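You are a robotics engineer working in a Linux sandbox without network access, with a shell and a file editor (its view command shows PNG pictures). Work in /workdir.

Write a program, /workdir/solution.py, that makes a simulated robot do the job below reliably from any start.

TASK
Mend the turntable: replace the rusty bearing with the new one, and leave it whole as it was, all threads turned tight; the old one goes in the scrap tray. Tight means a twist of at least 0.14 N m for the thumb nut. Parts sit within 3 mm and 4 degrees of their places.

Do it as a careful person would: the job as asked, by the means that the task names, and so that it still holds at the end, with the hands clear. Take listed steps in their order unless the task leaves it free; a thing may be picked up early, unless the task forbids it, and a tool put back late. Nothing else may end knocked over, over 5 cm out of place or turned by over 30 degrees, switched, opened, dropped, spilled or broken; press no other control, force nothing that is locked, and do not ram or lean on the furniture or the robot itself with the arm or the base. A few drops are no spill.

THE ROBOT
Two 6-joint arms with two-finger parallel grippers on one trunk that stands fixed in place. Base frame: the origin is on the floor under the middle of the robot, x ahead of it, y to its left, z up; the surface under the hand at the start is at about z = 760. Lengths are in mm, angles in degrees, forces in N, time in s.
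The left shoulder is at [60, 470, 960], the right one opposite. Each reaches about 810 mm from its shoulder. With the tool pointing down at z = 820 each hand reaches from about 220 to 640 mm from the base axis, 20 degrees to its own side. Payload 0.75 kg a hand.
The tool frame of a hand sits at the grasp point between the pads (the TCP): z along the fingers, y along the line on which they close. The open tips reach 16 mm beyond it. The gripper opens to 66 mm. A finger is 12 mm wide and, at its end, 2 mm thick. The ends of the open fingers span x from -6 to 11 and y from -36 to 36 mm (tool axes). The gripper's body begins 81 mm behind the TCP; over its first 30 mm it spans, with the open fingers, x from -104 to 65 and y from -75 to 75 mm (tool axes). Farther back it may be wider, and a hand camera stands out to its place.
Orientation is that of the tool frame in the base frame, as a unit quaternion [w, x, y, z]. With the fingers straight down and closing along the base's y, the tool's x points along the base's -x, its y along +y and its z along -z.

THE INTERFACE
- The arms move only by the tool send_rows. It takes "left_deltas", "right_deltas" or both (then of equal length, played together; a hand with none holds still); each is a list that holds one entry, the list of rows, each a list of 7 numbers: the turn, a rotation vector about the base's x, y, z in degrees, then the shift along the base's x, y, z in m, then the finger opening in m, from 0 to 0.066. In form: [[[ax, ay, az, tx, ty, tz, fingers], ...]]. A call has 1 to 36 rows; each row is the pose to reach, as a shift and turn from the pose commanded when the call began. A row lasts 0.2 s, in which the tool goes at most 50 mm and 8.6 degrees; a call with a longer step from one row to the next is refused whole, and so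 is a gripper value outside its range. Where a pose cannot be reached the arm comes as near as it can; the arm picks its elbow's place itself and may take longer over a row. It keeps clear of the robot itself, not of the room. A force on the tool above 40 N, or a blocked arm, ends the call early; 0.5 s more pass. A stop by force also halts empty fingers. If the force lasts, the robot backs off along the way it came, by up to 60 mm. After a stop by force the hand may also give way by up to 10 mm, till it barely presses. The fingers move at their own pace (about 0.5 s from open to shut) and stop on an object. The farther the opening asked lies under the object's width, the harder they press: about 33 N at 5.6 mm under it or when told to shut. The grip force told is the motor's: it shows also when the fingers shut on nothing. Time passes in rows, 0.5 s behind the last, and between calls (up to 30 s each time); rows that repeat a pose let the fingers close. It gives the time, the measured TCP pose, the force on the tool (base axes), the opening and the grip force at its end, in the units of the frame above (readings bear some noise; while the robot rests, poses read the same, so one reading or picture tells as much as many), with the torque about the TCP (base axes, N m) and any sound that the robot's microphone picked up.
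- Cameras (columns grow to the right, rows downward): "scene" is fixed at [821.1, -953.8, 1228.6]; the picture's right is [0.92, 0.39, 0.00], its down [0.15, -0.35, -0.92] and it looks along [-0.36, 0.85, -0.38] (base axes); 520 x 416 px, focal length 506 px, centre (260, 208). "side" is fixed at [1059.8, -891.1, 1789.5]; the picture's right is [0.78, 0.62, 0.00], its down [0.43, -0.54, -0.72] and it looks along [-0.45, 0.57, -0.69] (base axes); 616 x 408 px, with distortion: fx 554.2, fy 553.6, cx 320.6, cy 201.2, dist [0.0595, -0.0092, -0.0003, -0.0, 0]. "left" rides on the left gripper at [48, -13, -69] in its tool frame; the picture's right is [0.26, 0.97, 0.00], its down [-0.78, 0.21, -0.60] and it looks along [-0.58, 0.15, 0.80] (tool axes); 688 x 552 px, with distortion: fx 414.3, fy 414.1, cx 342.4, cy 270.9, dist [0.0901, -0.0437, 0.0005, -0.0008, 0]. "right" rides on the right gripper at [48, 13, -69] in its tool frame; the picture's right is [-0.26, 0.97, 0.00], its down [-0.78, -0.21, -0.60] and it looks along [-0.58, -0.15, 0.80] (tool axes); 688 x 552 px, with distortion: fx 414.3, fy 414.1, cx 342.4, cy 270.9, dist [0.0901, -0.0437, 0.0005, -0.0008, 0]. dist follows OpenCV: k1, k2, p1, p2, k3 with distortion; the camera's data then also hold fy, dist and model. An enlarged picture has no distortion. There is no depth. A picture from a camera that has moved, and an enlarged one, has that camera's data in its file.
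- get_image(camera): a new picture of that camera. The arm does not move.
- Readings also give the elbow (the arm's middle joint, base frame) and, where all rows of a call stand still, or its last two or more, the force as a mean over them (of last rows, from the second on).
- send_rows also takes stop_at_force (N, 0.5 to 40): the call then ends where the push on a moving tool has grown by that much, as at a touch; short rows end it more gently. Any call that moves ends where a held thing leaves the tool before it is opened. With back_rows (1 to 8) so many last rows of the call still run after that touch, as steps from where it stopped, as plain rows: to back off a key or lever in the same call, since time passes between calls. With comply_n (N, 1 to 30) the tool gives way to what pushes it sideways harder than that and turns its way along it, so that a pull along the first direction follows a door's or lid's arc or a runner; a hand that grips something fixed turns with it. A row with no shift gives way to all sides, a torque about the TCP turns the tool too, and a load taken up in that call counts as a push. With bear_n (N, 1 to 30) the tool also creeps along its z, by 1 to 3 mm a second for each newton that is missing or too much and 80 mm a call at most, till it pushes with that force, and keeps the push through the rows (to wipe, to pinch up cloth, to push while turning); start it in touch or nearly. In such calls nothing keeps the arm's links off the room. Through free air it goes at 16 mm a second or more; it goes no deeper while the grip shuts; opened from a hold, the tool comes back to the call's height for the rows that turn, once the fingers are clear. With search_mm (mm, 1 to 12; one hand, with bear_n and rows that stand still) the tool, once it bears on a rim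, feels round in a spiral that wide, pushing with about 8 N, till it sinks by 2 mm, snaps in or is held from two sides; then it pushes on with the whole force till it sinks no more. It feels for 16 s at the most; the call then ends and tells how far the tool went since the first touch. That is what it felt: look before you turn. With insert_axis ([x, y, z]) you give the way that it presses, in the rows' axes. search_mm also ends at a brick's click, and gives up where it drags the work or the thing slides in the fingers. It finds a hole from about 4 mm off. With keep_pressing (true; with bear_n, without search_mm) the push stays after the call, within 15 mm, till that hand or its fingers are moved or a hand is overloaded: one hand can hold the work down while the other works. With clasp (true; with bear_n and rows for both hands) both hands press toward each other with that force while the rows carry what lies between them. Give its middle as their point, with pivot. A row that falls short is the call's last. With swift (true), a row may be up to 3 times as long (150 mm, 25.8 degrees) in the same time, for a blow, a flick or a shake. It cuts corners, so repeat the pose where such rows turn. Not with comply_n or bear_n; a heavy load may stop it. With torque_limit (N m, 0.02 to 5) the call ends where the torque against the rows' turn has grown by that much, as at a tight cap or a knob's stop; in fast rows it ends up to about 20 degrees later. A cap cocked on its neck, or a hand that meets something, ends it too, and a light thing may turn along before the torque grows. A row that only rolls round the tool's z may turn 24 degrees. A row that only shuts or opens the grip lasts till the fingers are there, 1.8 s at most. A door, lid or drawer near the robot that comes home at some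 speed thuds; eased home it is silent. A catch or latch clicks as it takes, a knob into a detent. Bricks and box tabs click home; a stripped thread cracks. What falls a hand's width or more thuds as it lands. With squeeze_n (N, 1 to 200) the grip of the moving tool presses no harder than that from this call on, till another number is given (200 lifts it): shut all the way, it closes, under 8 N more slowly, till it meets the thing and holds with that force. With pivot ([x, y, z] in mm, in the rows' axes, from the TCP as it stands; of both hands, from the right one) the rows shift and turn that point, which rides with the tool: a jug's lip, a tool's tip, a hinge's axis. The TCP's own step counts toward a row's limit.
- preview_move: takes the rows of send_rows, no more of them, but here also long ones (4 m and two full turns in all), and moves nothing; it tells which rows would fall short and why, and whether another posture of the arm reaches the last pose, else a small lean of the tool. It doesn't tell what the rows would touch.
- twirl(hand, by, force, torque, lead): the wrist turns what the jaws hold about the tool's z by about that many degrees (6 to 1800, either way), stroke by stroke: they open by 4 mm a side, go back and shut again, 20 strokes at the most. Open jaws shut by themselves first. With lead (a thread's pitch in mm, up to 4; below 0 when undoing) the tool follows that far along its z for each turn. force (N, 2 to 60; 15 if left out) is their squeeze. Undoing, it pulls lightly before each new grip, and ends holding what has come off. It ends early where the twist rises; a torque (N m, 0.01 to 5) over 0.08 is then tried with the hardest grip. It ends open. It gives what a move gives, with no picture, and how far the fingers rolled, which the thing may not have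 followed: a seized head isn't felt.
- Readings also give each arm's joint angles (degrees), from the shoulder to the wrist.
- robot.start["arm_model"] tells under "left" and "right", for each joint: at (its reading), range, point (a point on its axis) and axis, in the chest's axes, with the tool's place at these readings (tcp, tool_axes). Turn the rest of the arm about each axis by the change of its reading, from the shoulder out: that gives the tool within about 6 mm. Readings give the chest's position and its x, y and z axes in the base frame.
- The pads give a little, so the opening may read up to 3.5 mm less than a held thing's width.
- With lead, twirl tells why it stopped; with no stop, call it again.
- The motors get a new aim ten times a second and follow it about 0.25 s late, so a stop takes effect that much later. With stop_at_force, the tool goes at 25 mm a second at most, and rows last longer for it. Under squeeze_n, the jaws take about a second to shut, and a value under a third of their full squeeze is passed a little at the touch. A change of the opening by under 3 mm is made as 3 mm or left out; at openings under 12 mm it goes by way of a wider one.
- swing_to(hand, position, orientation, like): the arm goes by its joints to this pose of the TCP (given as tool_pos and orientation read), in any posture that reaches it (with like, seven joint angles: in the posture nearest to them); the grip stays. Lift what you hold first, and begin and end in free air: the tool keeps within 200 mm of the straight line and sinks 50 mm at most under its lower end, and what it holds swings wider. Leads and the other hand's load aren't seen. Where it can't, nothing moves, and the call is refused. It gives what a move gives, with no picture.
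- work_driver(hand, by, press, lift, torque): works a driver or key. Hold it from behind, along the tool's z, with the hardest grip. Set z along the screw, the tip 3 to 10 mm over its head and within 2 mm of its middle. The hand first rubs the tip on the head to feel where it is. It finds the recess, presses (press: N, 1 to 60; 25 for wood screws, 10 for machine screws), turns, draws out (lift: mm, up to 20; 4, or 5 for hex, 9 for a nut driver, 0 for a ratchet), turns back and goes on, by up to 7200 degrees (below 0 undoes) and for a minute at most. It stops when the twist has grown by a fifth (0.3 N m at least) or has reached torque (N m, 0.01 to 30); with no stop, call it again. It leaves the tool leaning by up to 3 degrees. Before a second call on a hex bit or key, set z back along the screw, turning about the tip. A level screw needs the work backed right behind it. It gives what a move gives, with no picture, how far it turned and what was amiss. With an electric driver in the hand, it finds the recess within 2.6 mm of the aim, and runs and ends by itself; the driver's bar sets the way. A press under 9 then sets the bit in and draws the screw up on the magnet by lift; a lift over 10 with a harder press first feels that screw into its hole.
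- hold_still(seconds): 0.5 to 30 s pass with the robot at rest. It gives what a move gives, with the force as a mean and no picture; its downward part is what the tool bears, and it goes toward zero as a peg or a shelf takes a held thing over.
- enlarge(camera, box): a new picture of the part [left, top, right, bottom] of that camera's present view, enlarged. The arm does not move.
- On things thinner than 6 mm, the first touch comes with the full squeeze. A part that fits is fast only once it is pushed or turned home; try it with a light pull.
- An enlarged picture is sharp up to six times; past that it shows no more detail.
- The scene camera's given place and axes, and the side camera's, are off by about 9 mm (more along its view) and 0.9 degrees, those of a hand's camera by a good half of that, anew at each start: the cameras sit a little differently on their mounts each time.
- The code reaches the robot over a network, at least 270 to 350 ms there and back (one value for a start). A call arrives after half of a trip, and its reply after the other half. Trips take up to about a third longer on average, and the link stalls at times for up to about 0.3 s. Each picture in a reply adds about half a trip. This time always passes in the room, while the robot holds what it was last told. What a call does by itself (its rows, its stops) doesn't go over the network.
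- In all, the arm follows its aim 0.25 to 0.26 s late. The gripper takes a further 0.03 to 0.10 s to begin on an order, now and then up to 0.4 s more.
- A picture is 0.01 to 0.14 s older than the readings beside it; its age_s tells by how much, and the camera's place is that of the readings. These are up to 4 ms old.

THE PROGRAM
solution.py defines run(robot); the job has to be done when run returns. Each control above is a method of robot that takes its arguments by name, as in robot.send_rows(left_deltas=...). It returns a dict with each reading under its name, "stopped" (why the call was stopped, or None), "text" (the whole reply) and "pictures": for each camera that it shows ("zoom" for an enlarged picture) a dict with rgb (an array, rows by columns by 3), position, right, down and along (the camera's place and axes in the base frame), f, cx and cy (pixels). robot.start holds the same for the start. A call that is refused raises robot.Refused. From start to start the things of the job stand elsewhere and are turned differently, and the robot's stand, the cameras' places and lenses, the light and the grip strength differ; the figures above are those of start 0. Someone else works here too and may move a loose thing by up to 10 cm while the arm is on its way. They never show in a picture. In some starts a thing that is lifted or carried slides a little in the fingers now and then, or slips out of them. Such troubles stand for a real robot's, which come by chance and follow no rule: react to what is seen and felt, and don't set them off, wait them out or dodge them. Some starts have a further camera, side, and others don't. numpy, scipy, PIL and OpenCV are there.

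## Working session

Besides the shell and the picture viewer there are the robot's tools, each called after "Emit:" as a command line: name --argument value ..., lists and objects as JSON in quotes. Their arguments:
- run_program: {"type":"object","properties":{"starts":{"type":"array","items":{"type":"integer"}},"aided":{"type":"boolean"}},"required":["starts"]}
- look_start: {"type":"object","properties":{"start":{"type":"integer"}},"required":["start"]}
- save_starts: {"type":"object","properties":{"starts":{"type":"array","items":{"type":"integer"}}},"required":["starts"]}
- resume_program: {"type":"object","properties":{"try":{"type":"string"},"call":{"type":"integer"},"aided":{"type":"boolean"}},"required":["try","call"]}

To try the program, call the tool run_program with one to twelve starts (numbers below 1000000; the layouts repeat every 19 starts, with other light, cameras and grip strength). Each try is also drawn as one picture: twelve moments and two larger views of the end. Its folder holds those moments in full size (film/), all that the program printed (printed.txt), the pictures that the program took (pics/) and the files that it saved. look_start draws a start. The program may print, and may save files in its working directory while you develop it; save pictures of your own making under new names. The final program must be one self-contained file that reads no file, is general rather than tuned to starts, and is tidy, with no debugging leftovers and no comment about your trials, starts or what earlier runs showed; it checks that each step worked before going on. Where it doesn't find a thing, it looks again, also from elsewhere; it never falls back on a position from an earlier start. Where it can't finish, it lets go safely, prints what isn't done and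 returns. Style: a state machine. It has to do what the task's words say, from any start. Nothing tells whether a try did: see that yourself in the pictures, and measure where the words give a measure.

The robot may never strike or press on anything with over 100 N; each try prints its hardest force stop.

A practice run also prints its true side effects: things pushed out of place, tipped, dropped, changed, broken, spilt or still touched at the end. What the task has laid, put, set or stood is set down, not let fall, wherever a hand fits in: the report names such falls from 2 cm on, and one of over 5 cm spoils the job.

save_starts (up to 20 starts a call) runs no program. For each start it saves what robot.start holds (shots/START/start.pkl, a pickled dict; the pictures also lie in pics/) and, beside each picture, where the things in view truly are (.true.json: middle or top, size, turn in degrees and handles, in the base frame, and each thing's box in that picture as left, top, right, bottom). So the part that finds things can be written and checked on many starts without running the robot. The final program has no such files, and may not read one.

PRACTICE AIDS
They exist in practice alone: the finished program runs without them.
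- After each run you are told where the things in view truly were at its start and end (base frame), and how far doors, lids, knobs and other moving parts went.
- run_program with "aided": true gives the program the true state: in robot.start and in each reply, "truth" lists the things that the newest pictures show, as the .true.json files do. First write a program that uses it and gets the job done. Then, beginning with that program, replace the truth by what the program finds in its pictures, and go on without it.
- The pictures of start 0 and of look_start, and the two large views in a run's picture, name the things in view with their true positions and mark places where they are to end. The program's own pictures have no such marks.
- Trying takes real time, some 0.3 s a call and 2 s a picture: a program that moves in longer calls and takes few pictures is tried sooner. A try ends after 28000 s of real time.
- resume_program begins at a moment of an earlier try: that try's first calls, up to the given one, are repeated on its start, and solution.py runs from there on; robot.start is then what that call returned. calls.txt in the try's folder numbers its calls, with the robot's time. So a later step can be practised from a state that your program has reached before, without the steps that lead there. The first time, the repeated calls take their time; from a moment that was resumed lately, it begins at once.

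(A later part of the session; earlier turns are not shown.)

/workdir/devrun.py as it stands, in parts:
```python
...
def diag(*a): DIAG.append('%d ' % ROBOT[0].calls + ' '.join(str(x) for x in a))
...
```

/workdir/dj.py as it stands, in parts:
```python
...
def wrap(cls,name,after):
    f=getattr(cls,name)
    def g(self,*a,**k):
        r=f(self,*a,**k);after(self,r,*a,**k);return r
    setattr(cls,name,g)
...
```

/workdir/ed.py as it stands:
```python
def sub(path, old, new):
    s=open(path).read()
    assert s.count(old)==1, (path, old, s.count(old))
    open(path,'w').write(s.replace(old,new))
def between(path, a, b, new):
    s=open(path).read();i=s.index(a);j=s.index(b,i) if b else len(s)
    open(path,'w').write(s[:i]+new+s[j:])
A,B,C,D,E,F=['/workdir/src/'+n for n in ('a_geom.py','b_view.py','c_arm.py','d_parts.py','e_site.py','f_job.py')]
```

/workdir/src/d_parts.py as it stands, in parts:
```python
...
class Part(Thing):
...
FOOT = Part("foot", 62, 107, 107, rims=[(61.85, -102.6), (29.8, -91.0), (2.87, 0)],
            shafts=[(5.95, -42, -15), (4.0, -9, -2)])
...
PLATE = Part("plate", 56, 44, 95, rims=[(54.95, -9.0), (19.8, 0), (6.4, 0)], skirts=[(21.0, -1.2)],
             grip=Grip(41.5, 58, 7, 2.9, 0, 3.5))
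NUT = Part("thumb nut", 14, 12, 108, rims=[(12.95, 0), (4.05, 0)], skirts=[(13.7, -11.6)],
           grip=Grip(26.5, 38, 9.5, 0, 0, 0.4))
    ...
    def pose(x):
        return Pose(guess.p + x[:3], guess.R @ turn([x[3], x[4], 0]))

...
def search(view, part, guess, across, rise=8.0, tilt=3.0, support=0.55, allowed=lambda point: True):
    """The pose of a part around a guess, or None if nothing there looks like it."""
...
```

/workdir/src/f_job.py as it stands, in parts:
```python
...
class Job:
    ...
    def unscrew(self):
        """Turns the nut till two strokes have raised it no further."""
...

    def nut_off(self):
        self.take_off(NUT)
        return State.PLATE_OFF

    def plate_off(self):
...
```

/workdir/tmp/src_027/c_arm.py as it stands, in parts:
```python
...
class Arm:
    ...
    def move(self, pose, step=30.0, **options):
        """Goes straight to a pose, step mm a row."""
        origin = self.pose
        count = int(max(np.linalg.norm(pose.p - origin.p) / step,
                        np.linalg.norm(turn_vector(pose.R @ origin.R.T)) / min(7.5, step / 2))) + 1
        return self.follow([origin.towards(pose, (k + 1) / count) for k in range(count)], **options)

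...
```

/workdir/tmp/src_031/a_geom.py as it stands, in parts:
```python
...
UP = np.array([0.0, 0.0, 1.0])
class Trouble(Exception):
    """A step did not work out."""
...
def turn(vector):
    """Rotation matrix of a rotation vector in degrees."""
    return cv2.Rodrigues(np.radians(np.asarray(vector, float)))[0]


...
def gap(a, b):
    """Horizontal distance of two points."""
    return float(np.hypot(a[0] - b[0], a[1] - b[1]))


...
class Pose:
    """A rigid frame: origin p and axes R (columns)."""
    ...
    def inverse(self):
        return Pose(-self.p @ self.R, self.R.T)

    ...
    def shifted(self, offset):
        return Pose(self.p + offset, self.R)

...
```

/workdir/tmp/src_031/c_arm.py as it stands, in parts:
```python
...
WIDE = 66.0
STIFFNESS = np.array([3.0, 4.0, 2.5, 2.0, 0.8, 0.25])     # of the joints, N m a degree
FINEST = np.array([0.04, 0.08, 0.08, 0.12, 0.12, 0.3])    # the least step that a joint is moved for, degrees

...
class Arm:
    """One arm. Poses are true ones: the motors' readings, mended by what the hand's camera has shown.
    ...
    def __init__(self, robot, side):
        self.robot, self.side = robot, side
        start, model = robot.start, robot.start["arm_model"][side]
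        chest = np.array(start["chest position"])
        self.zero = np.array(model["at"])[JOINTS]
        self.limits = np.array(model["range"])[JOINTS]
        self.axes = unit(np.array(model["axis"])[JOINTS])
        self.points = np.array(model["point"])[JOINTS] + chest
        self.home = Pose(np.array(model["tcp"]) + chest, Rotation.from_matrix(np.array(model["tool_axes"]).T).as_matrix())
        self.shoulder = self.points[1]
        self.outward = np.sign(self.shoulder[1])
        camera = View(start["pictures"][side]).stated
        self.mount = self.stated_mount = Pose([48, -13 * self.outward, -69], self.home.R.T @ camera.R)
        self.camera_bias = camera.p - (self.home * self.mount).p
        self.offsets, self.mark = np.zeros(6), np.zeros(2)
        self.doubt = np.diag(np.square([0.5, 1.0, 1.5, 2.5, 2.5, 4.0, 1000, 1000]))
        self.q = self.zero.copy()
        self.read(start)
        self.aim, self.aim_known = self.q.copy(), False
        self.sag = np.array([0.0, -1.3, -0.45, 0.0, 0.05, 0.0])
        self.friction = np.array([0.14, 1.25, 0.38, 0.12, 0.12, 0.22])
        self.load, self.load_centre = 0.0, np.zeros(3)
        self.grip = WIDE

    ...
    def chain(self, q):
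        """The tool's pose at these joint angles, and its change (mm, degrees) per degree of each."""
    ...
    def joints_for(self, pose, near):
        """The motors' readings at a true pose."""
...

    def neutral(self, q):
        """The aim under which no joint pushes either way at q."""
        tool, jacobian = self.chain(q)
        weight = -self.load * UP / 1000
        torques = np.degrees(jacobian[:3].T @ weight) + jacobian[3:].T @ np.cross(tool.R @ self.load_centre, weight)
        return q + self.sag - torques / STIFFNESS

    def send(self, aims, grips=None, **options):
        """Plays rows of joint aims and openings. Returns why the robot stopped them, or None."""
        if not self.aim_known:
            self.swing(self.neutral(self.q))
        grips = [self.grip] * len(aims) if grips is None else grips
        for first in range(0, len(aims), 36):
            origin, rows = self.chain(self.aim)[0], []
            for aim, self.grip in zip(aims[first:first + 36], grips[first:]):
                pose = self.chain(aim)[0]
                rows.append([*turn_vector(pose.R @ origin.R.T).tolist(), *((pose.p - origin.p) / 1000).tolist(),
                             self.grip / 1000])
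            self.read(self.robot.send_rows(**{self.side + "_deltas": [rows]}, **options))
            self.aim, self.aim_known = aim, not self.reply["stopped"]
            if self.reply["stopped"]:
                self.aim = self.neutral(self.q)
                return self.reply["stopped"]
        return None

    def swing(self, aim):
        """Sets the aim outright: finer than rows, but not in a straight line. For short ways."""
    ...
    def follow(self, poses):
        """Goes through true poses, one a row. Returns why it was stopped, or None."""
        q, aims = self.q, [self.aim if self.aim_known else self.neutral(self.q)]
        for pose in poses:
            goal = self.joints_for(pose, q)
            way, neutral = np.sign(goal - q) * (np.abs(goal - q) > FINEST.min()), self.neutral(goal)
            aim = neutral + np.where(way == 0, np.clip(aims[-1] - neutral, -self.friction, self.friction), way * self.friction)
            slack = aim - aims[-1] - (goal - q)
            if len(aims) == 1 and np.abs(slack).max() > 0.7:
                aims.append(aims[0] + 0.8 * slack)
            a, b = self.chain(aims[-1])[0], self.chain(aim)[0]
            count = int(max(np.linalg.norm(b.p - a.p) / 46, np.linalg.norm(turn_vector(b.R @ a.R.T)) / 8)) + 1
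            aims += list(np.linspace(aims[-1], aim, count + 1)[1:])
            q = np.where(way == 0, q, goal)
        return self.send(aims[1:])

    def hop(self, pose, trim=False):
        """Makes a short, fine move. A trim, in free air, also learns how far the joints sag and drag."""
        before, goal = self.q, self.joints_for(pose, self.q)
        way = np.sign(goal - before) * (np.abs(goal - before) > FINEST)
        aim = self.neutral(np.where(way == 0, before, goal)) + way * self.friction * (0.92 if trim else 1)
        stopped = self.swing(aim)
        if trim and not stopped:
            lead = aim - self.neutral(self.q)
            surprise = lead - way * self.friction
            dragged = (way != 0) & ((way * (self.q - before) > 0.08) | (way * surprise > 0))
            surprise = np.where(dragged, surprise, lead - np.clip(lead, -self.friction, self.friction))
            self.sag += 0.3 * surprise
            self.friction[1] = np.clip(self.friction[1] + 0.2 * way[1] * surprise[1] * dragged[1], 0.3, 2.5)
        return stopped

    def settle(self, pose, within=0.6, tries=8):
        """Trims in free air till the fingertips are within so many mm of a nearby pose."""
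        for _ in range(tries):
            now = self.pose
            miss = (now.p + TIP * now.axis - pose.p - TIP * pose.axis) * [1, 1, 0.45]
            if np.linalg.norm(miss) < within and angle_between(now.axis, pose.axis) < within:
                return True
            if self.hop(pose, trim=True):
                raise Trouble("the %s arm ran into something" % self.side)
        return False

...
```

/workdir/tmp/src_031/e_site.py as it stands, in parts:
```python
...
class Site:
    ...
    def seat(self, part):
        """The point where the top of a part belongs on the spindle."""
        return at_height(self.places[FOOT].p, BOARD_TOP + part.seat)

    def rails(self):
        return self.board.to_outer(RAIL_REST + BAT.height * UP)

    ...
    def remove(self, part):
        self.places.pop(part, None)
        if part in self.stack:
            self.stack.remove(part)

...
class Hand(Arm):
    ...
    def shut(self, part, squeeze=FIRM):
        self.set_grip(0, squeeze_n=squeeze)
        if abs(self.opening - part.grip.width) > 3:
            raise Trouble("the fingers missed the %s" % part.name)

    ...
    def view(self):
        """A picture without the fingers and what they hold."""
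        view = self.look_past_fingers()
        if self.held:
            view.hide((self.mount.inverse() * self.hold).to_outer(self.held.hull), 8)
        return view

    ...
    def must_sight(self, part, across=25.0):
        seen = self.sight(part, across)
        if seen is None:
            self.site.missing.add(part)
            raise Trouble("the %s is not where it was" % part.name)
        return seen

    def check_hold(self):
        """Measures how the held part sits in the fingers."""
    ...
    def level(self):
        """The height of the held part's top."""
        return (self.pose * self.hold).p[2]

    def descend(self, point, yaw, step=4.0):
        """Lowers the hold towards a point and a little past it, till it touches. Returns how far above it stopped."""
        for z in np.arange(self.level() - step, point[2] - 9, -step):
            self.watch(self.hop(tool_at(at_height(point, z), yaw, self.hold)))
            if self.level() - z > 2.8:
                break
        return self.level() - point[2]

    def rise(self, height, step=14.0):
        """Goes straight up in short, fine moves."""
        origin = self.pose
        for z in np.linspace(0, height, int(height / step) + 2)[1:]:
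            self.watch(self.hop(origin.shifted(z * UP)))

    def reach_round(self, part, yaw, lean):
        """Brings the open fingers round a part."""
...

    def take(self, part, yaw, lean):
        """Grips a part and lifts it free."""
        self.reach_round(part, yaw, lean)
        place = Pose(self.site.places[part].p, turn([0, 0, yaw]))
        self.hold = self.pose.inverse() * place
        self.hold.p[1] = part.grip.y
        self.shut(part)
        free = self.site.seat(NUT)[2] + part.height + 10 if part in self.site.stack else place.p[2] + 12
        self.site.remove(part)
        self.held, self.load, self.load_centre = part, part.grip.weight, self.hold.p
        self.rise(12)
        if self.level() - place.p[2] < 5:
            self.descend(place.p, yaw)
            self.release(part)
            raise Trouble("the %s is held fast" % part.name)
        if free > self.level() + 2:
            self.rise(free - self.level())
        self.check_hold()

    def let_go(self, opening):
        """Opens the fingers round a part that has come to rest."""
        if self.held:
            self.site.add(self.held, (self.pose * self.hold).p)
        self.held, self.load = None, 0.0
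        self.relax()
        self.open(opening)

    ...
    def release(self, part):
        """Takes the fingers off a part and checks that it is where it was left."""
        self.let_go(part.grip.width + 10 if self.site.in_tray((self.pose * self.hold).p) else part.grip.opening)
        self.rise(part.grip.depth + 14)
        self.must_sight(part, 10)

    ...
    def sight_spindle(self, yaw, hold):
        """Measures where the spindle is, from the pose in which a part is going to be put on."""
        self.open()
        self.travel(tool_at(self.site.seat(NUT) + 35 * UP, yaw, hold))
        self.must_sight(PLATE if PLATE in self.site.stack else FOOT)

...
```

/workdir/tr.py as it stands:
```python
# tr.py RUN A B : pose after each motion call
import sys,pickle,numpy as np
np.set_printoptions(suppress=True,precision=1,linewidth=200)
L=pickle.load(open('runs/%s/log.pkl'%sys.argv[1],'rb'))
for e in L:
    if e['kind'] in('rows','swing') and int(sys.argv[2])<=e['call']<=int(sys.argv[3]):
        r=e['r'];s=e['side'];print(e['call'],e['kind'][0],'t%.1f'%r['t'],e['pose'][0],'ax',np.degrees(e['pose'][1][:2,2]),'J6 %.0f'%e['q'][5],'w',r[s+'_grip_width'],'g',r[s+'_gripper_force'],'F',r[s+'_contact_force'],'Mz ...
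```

```bash
cd /workdir && python3 - <<'EOF'
from ed import *
sub(C,'np.array([3.0, 4.0, 2.5, 2.0, 0.8, 0.25])','np.array([3.0, 4.4, 4.5, 2.0, 0.8, 0.25])')
sub(C,'''FINEST =''','''FRICTION = np.array([0.14, 0.52, 0.38, 0.12, 0.12, 0.22])  # how far an aim must lie beyond a joint to move it, degrees
SHOULDER = np.eye(6)[1]                                   # it sags and drags the more, the farther the arm reaches
FINEST =''')
between(C,'        self.sag = np.array','        self.load, self.load_centre','''        self.sag = np.array([0.0, -0.05, -0.33, 0.0, -0.03, 0.0])
''')
between(C,'    def neutral(self','    def send(self','''    def slack(self, q):
        """The aim under which no joint pushes either way at q, and the friction that lies on both sides of it."""
        tool, jacobian = self.chain(q)
        weight, reach = -self.load * UP / 1000, gap(tool.p, self.shoulder) / 1000
        torques = np.degrees(jacobian[:3].T @ weight) + jacobian[3:].T @ np.cross(tool.R @ self.load_centre, weight)
        return q + self.sag - 2.9 * reach * SHOULDER - torques / STIFFNESS, FRICTION + 1.4 * reach * SHOULDER

    def neutral(self, q):
        return self.slack(q)[0]

''')
sub(C,'''            way, neutral = np.sign(goal - q) * (np.abs(goal - q) > FINEST.min()), self.neutral(goal)
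            aim = neutral + np.where(way == 0, np.clip(aims[-1] - neutral, -self.friction, self.friction), way * self.friction)
            slack = aim - aims[-1] - (goal - q)
            if len(aims) == 1 and np.abs(slack).max() > 0.7:
                aims.append(aims[0] + 0.8 * slack)
''','''            way = np.sign(goal - q) * (np.abs(goal - q) > FINEST.min())
            neutral, friction = self.slack(goal)
            aim = neutral + np.where(way == 0, np.clip(aims[-1] - neutral, -friction, friction), way * friction)
            idle = aim - aims[-1] - (goal - q)
            if len(aims) == 1 and np.abs(idle).max() > 0.7:
                aims.append(aims[0] + 0.8 * idle)
''')
between(C,'    def hop(self','    def settle(self','''    def hop(self, pose, trim=False):
        """Makes a short, fine move. A trim, in free air, also learns how far the joints sag."""
        before, goal = self.q, self.joints_for(pose, self.q)
        way = np.sign(goal - before) * (np.abs(goal - before) > FINEST)
        neutral, friction = self.slack(np.where(way == 0, before, goal))
        stopped = self.swing(neutral + way * friction * (0.95 if trim else 1))
        if trim and not stopped:
            lead = self.aim - self.neutral(self.q)
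            surprise = lead - way * friction
            dragged = (way != 0) & ((way * (self.q - before) > 0.08) | (way * surprise > 0))
            self.sag += 0.15 * np.where(dragged, surprise, lead - np.clip(lead, -friction, friction))
        return stopped

''')
between(E,'    def take(self','    def let_go(self','''    def take(self, part, yaw, lean):
        """Grips a part and lifts it free."""
        site = self.site
        self.reach_round(part, yaw, lean)
        place, mounted = Pose(site.places[part].p, turn([0, 0, yaw])), part in site.stack
        self.hold = self.pose.inverse() * place
        self.hold.p[1] = part.grip.y
        self.shut(part)
        site.remove(part)
        self.held, self.load, self.load_centre = part, part.grip.weight, self.hold.p
        self.rise(13)
        if mounted and part.radius < 50 and self.lifts_turntable():
            self.descend(place.p, yaw)
            self.release(part)
            raise Trouble("the %s is held fast" % part.name)
        if mounted:
            self.rise(max(site.seat(NUT)[2] + part.height + 10 - self.level(), 3))
        self.check_hold()

    def lifts_turntable(self):
        below = self.site.landmark()
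        seen = search(self.view(), below, self.site.places[below].shifted(5 * UP), 8, 10)
        return seen is not None and seen.p[2] > self.site.seat(below)[2] + 4

''')
sub(E,'self.must_sight(PLATE if PLATE in self.site.stack else FOOT)','self.must_sight(self.site.landmark())')
sub(E,'''    def rails(self):''','''    def landmark(self):
        """The large part that shows where the spindle is, while the bat is off."""
        return PLATE if PLATE in self.stack else FOOT

    def rails(self):''')
sub(F,'''    def nut_off(self):
''','''    def nut_off(self):
        if self.failures and NUT in self.site.stack:
            self.unscrew()
''')
EOF
cat >> dj.py <<'EOF'
wrap(Hand,'lifts_turntable',lambda s,r:diag('lifts',r));wrap(Hand,'lifts_turntable',d_ref)
EOF
grep -n "friction" src/*.py | cut -c1-140; sed -n '/def check_hold/,/taking and setting/p' src/e_site.py; grep -h ' hold ' runs/031_*/diag.txt | python3 -c "
import sys,re,numpy as np
prev=None
for l in sys.stdin:
    m=re.match(r'(\d+) hold ([a-z ]+) \[(.*?)\] ax \[(.*?)\]',l);c=int(m[1]);v=np.array((m[3]+' '+m[4]).split(),float)
    if prev and prev[1]==m[2] and c-prev[0]<9 and (np.abs(v-prev[2])>[.8,.8,1.2,1.2,1.2]).any(): print(c,m[2],(v-prev[2]).round(1))
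    prev=c,m[2],v
"
```

```text
src/c_arm.py:34:    A joint only moves once its aim lies beyond its friction, so each aim is sent ahead by that much.
src/c_arm.py:183:        """The aim under which no joint pushes either way at q, and the friction that lies on both sides of it."""
src/c_arm.py:225:            neutral, friction = self.slack(goal)
src/c_arm.py:226:            aim = neutral + np.where(way == 0, np.clip(aims[-1] - neutral, -friction, friction), way * friction)
src/c_arm.py:240:        neutral, friction = self.slack(np.where(way == 0, before, goal))
src/c_arm.py:241:        stopped = self.swing(neutral + way * friction * (0.95 if trim else 1))
src/c_arm.py:244:            surprise = lead - way * friction
src/c_arm.py:246:            self.sag += 0.15 * np.where(dragged, surprise, lead - np.clip(lead, -friction, friction))
    def check_hold(self):
        """Measures how the held part sits in the fingers."""
        view = self.look_past_fingers()
        guess = self.pose * self.hold
        starts = [guess] + candidates(view, self.held, guess, 6, 6, 3)
        seen = max((refine(view, self.held, start, (3, 3, 3), 2.0, prior=guess) for start in starts), key=lambda s: s.support)
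        if seen.support > 0.6:
            self.hold = self.pose.inverse() * seen.pose

    # -- taking and setting down
269 rusty bearing [0.2 0.  0.4 2.4 0.7]
58 wooden bat [-0.7  0.1 -1.6 -0.6  0.2]
266 rusty bearing [ 0.3 -0.   0.3  2.5 -0.6]
65 wooden bat [-0.9 -0.2  0.4 -0.1 -0.3]
59 wooden bat [ 0.3  0.2 -1.4 -0.7  0.8]
238 rusty bearing [-0.2  0.2 -0.2 -1.5  1.1]
554 wooden bat [-0.4  1.4  2.8 -0.4 -0. ]
61 wooden bat [ 0.4 -1.7 -1.2 -0.   0.6]
61 wooden bat [-1.9 -0.3 -2.9 -7.7 -0.7]
```

```bash
cd /workdir && for r in runs/031_*; do echo $r $(grep -E ' hold wooden' $r/diag.txt | sed -E 's/^([0-9]+) hold wooden bat (\[[^]]*\]) ax (\[[^]]*\]).*, ([0-9]+)\) w.*/\1 \2 \3 t\4 |/' | tr -s ' '); done | cut -c1-250
```

```text
runs/031_start30 58 [ 2.48 -49.44 7.98] [0.26 0.02] t1 | 62 [ 2.5 -49.39 7.85] [0.25 0.18] t0 | 513 [ 3.12 -49.43 9.22] [ 0.99 -0.08] t1 | 517 [ 3.19 -49.34 9.02] [0.89 0.08] t0 |
runs/031_start31 63 [ 3.04 -49.43 9.03] [0.25 0.53] t1 | 67 [ 3.07 -49.41 8.99] [0.24 0.57] t0 | 544 [ 3.49 -49.46 9.55] [ 0.57 -0.12] t0 | 548 [ 3.49 -49.49 9.61] [ 0.6 -0.2] t0 |
runs/031_start32 58 [ 2.84 -49.4 8.03] [ 0.01 -0.01] t1 | 62 [ 2.82 -49.4 8.07] [0.03 0.02] t1 | 541 [ 2.79 -49.45 8.42] [ 0.61 -0.59] t1 | 545 [ 2.78 -49.44 8.4 ] [ 0.6 -0.61] t1 | 562 [ 2.77 -49.45 8.42] [ 0.6 -0.63] t1 |
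runs/031_start33 61 [ 3.31 -48.8 8.16] [0.36 0.49] t1 | 65 [ 2.41 -49.02 8.53] [0.3 0.19] t0 | 515 [ 2.63 -49.03 8.84] [0.67 0.01] t0 | 519 [ 2.64 -49.02 8.85] [0.76 0.01] t0 |
runs/031_start34 59 [ 2.98 -48.84 7.42] [0.02 0.76] t1 | 63 [ 3.07 -48.86 7.26] [0.04 0.85] t1 | 550 [ 2.97 -48.97 7.25] [0.5 0.06] t0 | 554 [ 2.59 -47.61 10. ] [0.1 0.01] t1 |
runs/031_start35 61 [ 3.02 -49.29 8.75] [0.08 0.61] t1 | 65 [ 3.06 -49.26 8.69] [0.06 0.66] t1 | 511 [ 3.33 -49.29 8.95] [0.42 0.08] t0 | 515 [ 3.33 -49.3 8.96] [0.45 0.06] t0 |
runs/031_start36 58 [ 3.11 -49.16 8.08] [0.33 0.27] t1 | 62 [ 3.16 -49.12 7.99] [0.28 0.31] t1 | 584 [ 3.01 -49.23 9.22] [0.19 0.17] t1 | 588 [ 3.01 -49.28 9.35] [0.25 0.14] t1 | 609 [ 3.11 -49.22 9.28] [0.55 0.16] t1 |
runs/031_start37 61 [ 1.18 -49.53 6.33] [-7.17 -0.52] t0 | 65 [ 1.2 -49.56 6.36] [-7.18 -0.53] t1 | 543 [ 2.08 -49.55 9.66] [-7.46 -0.07] t0 | 547 [ 2.11 -49.58 9.69] [-7.47 -0.15] t1 |
```

```bash
cd /workdir && python3 tr.py 031_start34 412 419 | cut -c1-110; python3 tr.py 027_start10 307 312 | cut -c1-110; grep -E '^41[78] ' runs/031_start34/diag.txt | cut -c1-200; grep -h '>>' runs/031_*/diag.txt | head; sed -n '417,420p' runs/031_start34/calls.txt | cut -c1-200
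```

```text
412 s t568.3 [233.4 363.6 792.4] ax [-0.2  0. ] J6 -10 w 38.0 g 0.1 F [2.4, -2.0, 7.4] Mz 0.04 
413 s t569.5 [233.3 363.4 787.6] ax [-0.1 -0.1] J6 -11 w 38.0 g 0.1 F [3.1, -2.3, 6.4] Mz -0.08 
414 r t570.9 [232.9 363.8 786.8] ax [-0.1 -0.1] J6 -11 w 26.8 g 30.4 F [1.6, -0.8, 12.8] Mz -0.03 {'squeeze_n'
415 s t572.1 [234.8 362.9 801.7] ax [ 0.7 -0.5] J6 -11 w 26.8 g 30.7 F [-2.9, 0.7, -11.6] Mz -0.01 
417 r t574.4 [234.8 361.8 864.3] ax [ 1.7 -1.1] J6 -11 w 27.8 g 0.0 F [-2.3, -0.7, -9.0] Mz -0.03 
418 r t575.7 [235.1 362.2 864.9] ax [ 1.6 -1.1] J6 -11 w 0.0 g 23.8 F [-1.8, -0.9, 1.4] Mz -0.02 
419 s t576.8 [235.2 362.1 865.2] ax [ 1.7 -1.2] J6 -11 w 0.0 g 24.9 F [4.5, -1.7, -5.1] Mz 0.07 
307 s t436.8 [327.1 -82.  788.7] ax [  8.1 -13.8] J6 6 w 53.8 g 0.0 F [-2.1, 5.7, 2.9] Mz 0.05 
308 r t438.2 [327.1 -82.7 788.8] ax [  8.  -13.8] J6 6 w 33.3 g 32.6 F [-9.5, 19.4, 2.7] Mz -0.02 {'squeeze_n'
309 s t439.3 [326.9 -82.5 799. ] ax [  8.  -13.5] J6 6 w 33.3 g 32.6 F [-0.4, 0.4, -7.8] Mz -0.02 
311 r t442.0 [325.5 -83.2 872.5] ax [  7.7 -13.6] J6 6 w 0.0 g 26.0 F [-6.8, 12.6, -2.4] Mz -0.06 
312 s t443.1 [325.4 -83.1 872.5] ax [  7.7 -13.6] J6 6 w 0.0 g 25.1 F [4.4, -8.4, 1.4] Mz 0.02 
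418 STOP stopped in row 1 (left hand): the held thing left the tool; the commanded pose is now the measured one
418 ===== NUT_ON
417 574.4 s send_rows
418 575.7 s send_rows
419 576.8 s swing_to
420 578.2 s send_rows
```

```bash
cd /workdir && wc -l src/*.py && cat mk.sh && cat e14.py && cat dj.py && cat devrun.py
```

```text
  124 src/a_geom.py
  130 src/b_view.py
  270 src/c_arm.py
  207 src/d_parts.py
  476 src/e_site.py
  347 src/f_job.py
 1554 total
#!/bin/bash
# mk.sh EXP [RUNDIR CALL]
cd /workdir; cat src/[a-z]_*.py devrun.py dj.py $1 > solution.py
if [ -n "$2" ]; then python3 - $2 $3 >> solution.py <<'PY'
import sys,pickle,zlib,base64
s=pickle.load(open(sys.argv[1]+'/snaps.pkl','rb'));n=int(sys.argv[2])
print('\nSNAPSHOT=%r'%base64.b64encode(zlib.compress(pickle.dumps((n,s[n])))).decode())
PY
fi
python3 -c "import ast;ast.parse(open('solution.py').read())"
def main(robot):
    J=STATE.get('J') or Job(robot);STATE['J']=J;marks=[];step=Job.step
    def step2(self):
        SNAPS[robot.calls]=plain(STATE,{});marks.append('%s@%d'%(J.state.name,robot.calls));diag('=====',J.state.name);step(self)
    Job.step=step2
    try: J.run()
    finally: diag(*marks)
NAMES={'foot':'turntable foot','plate':'turntable plate'}
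def true_of(part,r=None):
    t=truth(r or ROBOT[0].last,NAMES.get(part.name,part.name))
    return t and (np.array([*t['centre'][:2],t['foot_top_z'][1]]),t.get('tilt'))
def wrap(cls,name,after):
    f=getattr(cls,name)
    def g(self,*a,**k):
        r=f(self,*a,**k);after(self,r,*a,**k);return r
    setattr(cls,name,g)
def d_sight(self,r,part,*a,**k):
    t=true_of(part)
    diag('sight',self.side,part.name,'NONE' if r is None else '%s ax %s'%(r.p,np.degrees(r.axis[:2])),'d',t and r and r.p-t[0],'true',t)
def d_hold(self,r):
    t=true_of(self.held);P=self.pose*self.hold
    diag('hold',self.held.name,self.hold.p,'ax',np.degrees(self.hold.axis[:2]),'world ax',np.degrees(P.axis[:2]),'d',t and P.p-t[0],'true',t,'w',self.opening)
def d_hop(self,r,pose,trim=False):
    diag('  hop' if trim else '  HOP',self.side,pose.p,'err',err(self,pose),'Fz',self.reply[self.side+'_contact_force'][2])
_refine=refine
def refine(view,part,*a,**k):
    s=_refine(view,part,*a,**k);REF.append((part.name[:3],float(round(s.support,2)),float(round(s.visible,2))));return s
REF=[]
def d_ref(self,r,*a,**k):
    if REF: diag('     fits',sorted(REF,key=lambda x:-x[1])[:3]);REF.clear()
wrap(Hand,'sight',d_sight);wrap(Hand,'check_hold',d_hold);wrap(Arm,'hop',d_hop)
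for n in ('sight','check_hold','look_at'): wrap(Hand,n,d_ref)
wrap(Hand,'descend',lambda s,r,*a,**k:diag('descend left',r))
wrap(Hand,'wind_back',lambda s,r,*a,**k:diag('nut height %.2f'%r))
wrap(Hand,'travel',lambda s,r,goal:diag(' travel',s.side,goal.p,'yaw %.0f'%s.yaw_of(goal),'err',err(s,goal)))
wrap(Job,'pick_up',lambda s,r,part,plan:diag('took',part.name,plan.hand.side,'e%.0f lean %d yaw %d'%(plan.effort,plan.lean,plan.yaw),'to',plan.target,plan.end_yaw))
wrap(Hand,'wring',lambda s,r:diag('wring %.2f'%r))
def d_roll(s,r,to,*a,**k): diag('  roll',a,'J6 %.1f lead %.2f'%(s.q[5],s.aim[5]-s.q[5]),'M',s.moment,'Fz',s.reply[s.side+'_contact_force'][2],r)
wrap(Arm,'roll',d_roll)
def d_nut(s,r,*a):
    t=[truth(ROBOT[0].shot,n) or {} for n in ('thumb nut','turntable foot')];diag('   foot',t[1].get('centre'),t[1].get('yaw'),'nut yaw',t[0].get('yaw'),'w',s.opening,'gf',s.grip_force)
wrap(Hand,'wind_back',d_nut)
wrap(Hand,'lifts_turntable',lambda s,r:diag('lifts',r));wrap(Hand,'lifts_turntable',d_ref)


# ---- development harness
import pickle, traceback, time, base64, zlib
np.set_printoptions(suppress=True, precision=2, linewidth=200)
LOG = []; SNAPS = {}; STATE = {}; SNAPSHOT = None
def truth(r, name):
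    for t in r.get('truth') or []:
        if t['name'] == name: return t
def tpos(r, name):
    t = truth(r, name); return np.array([*t['centre'][:2], t['foot_top_z'][1]])
def err(arm, pose):
    n = arm.pose; return np.r_[n.p - pose.p, turn_vector(n.R @ pose.R.T)]
def plain(o, memo):
    if isinstance(o, Counted): return ('$robot',)
    if isinstance(o, View): return None
    if isinstance(o, Enum): return ('$enum', o.name)
    if isinstance(o, Thing): return ('$global', [k for k, v in globals().items() if v is o][0])
    if isinstance(o, dict): return ('$dict', [(plain(k, memo), plain(v, memo)) for k, v in o.items() if k not in ('pictures',)])
    if isinstance(o, tuple) and hasattr(o, '_fields'): return ('$named', type(o).__name__, [plain(v, memo) for v in o])
    if isinstance(o, (list, tuple, set)): return ('$seq', type(o).__name__, [plain(v, memo) for v in o])
    if type(o).__name__ in globals() and hasattr(o, '__dict__'):
        if id(o) in memo: return ('$ref', id(o))
        memo[id(o)] = o
        return ('$obj', type(o).__name__, id(o), plain(o.__dict__, memo))
    if isinstance(o, np.ndarray): return o.copy()
    return None if callable(o) else o
def revive(o, robot, memo):
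    if not isinstance(o, tuple): return o
    r = lambda v: revive(v, robot, memo)
    if o[0] == '$robot': return robot
    if o[0] == '$enum': return State[o[1]]
    if o[0] == '$global': return globals()[o[1]]
    if o[0] == '$dict': return {r(k): r(v) for k, v in o[1]}
    if o[0] == '$named': return globals()[o[1]](*map(r, o[2]))
    if o[0] == '$seq': return dict(list=list, tuple=tuple, set=set)[o[1]](map(r, o[2]))
    if o[0] == '$ref': return memo[o[1]]
    x = memo[o[2]] = object.__new__(globals()[o[1]]); x.__dict__.update(r(o[3])); return x
class Counted:
    def __init__(self, robot): self._r = robot; self.calls = 0; self.start = robot.start; self.Refused = robot.Refused; self.last = robot.start; self.t = 0
    def __getattr__(self, name):
        f = getattr(self._r, name)
        def g(**k):
            self.calls += 1; r = f(**k); self.last = r; self.t = r.get('t', self.t)
            if name in ('get_image', 'enlarge'): self.shot = r; LOG.append(dict(kind='shot', call=self.calls, k=k, truth=r.get('truth')))
            return r
        return g
def snapshot(robot, tag=''):
    SNAPS[robot.calls] = plain(STATE, {}); print('[%d t%.0f] %s' % (robot.calls, robot.t, tag))
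DIAG = []; ROBOT = []
def diag(*a): DIAG.append('%d ' % ROBOT[0].calls + ' '.join(str(x) for x in a))
def instrument(robot):
    ROBOT.append(robot)
    look, send = Arm.look, Arm.send
    def look2(self, *a, **k):
        v = look(self, *a, **k)
        LOG.append(dict(kind='pic', call=robot.calls, side=self.side, cam=(v.pose.p, v.pose.R), mount=(self.mount.p, self.mount.R), w=self.opening, q=self.q.copy(), offsets=self.offsets.copy(), n=len(LOG)))
        return v
    def send2(self, aims, grips=None, **o):
        q0 = self.q.copy(); a0 = self.aim.copy(); s = send(self, aims, grips, **o)
        LOG.append(dict(kind='rows', call=robot.calls, side=self.side, q0=q0, a0=a0, aims=np.array(aims), q=self.q.copy(), sag=self.sag.copy(), fr=self.friction.copy(), o=o, pose=(self.pose.p, self.pose.R), r={k: v for k, v in self.reply.items() if k != 'pictures'}))
        if s: diag('STOP', s)
        for l in self.reply['text'].splitlines():
            if not l.startswith(('left', 'right', 'chest', 't:', 'stopped')): diag('   >>', l)
        return s
    swing = Arm.swing
    def swing2(self, aim):
        q0 = self.q.copy(); a0 = self.aim.copy(); s = swing(self, aim)
        LOG.append(dict(kind='swing', call=robot.calls, side=self.side, q0=q0, a0=a0, aims=np.array([aim]), q=self.q.copy(), sag=self.sag.copy(), fr=self.friction.copy(), load=self.load, pose=(self.pose.p, self.pose.R), r={k: v for k, v in self.reply.items() if k != 'pictures'}))
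        for l in self.reply['text'].splitlines():
            if not l.startswith(('left', 'right', 'chest', 't:')): diag('   >>', l)
        return s
    Arm.look, Arm.send, Arm.swing = look2, send2, swing2
    LOG.append(dict(kind='start', r={k: v for k, v in robot.start.items() if k != 'pictures'}))
def run(robot):
    robot = Counted(robot); instrument(robot)
    if SNAPSHOT:
        robot.calls, s = pickle.loads(zlib.decompress(base64.b64decode(SNAPSHOT))); STATE.update(revive(s, robot, {}))
    try: main(robot)
    except Exception: print(traceback.format_exc())
    open('diag.txt', 'w').write('\n'.join(DIAG) + '\n')
    pickle.dump(LOG, open('log.pkl', 'wb')); pickle.dump(SNAPS, open('snaps.pkl', 'wb'))
```

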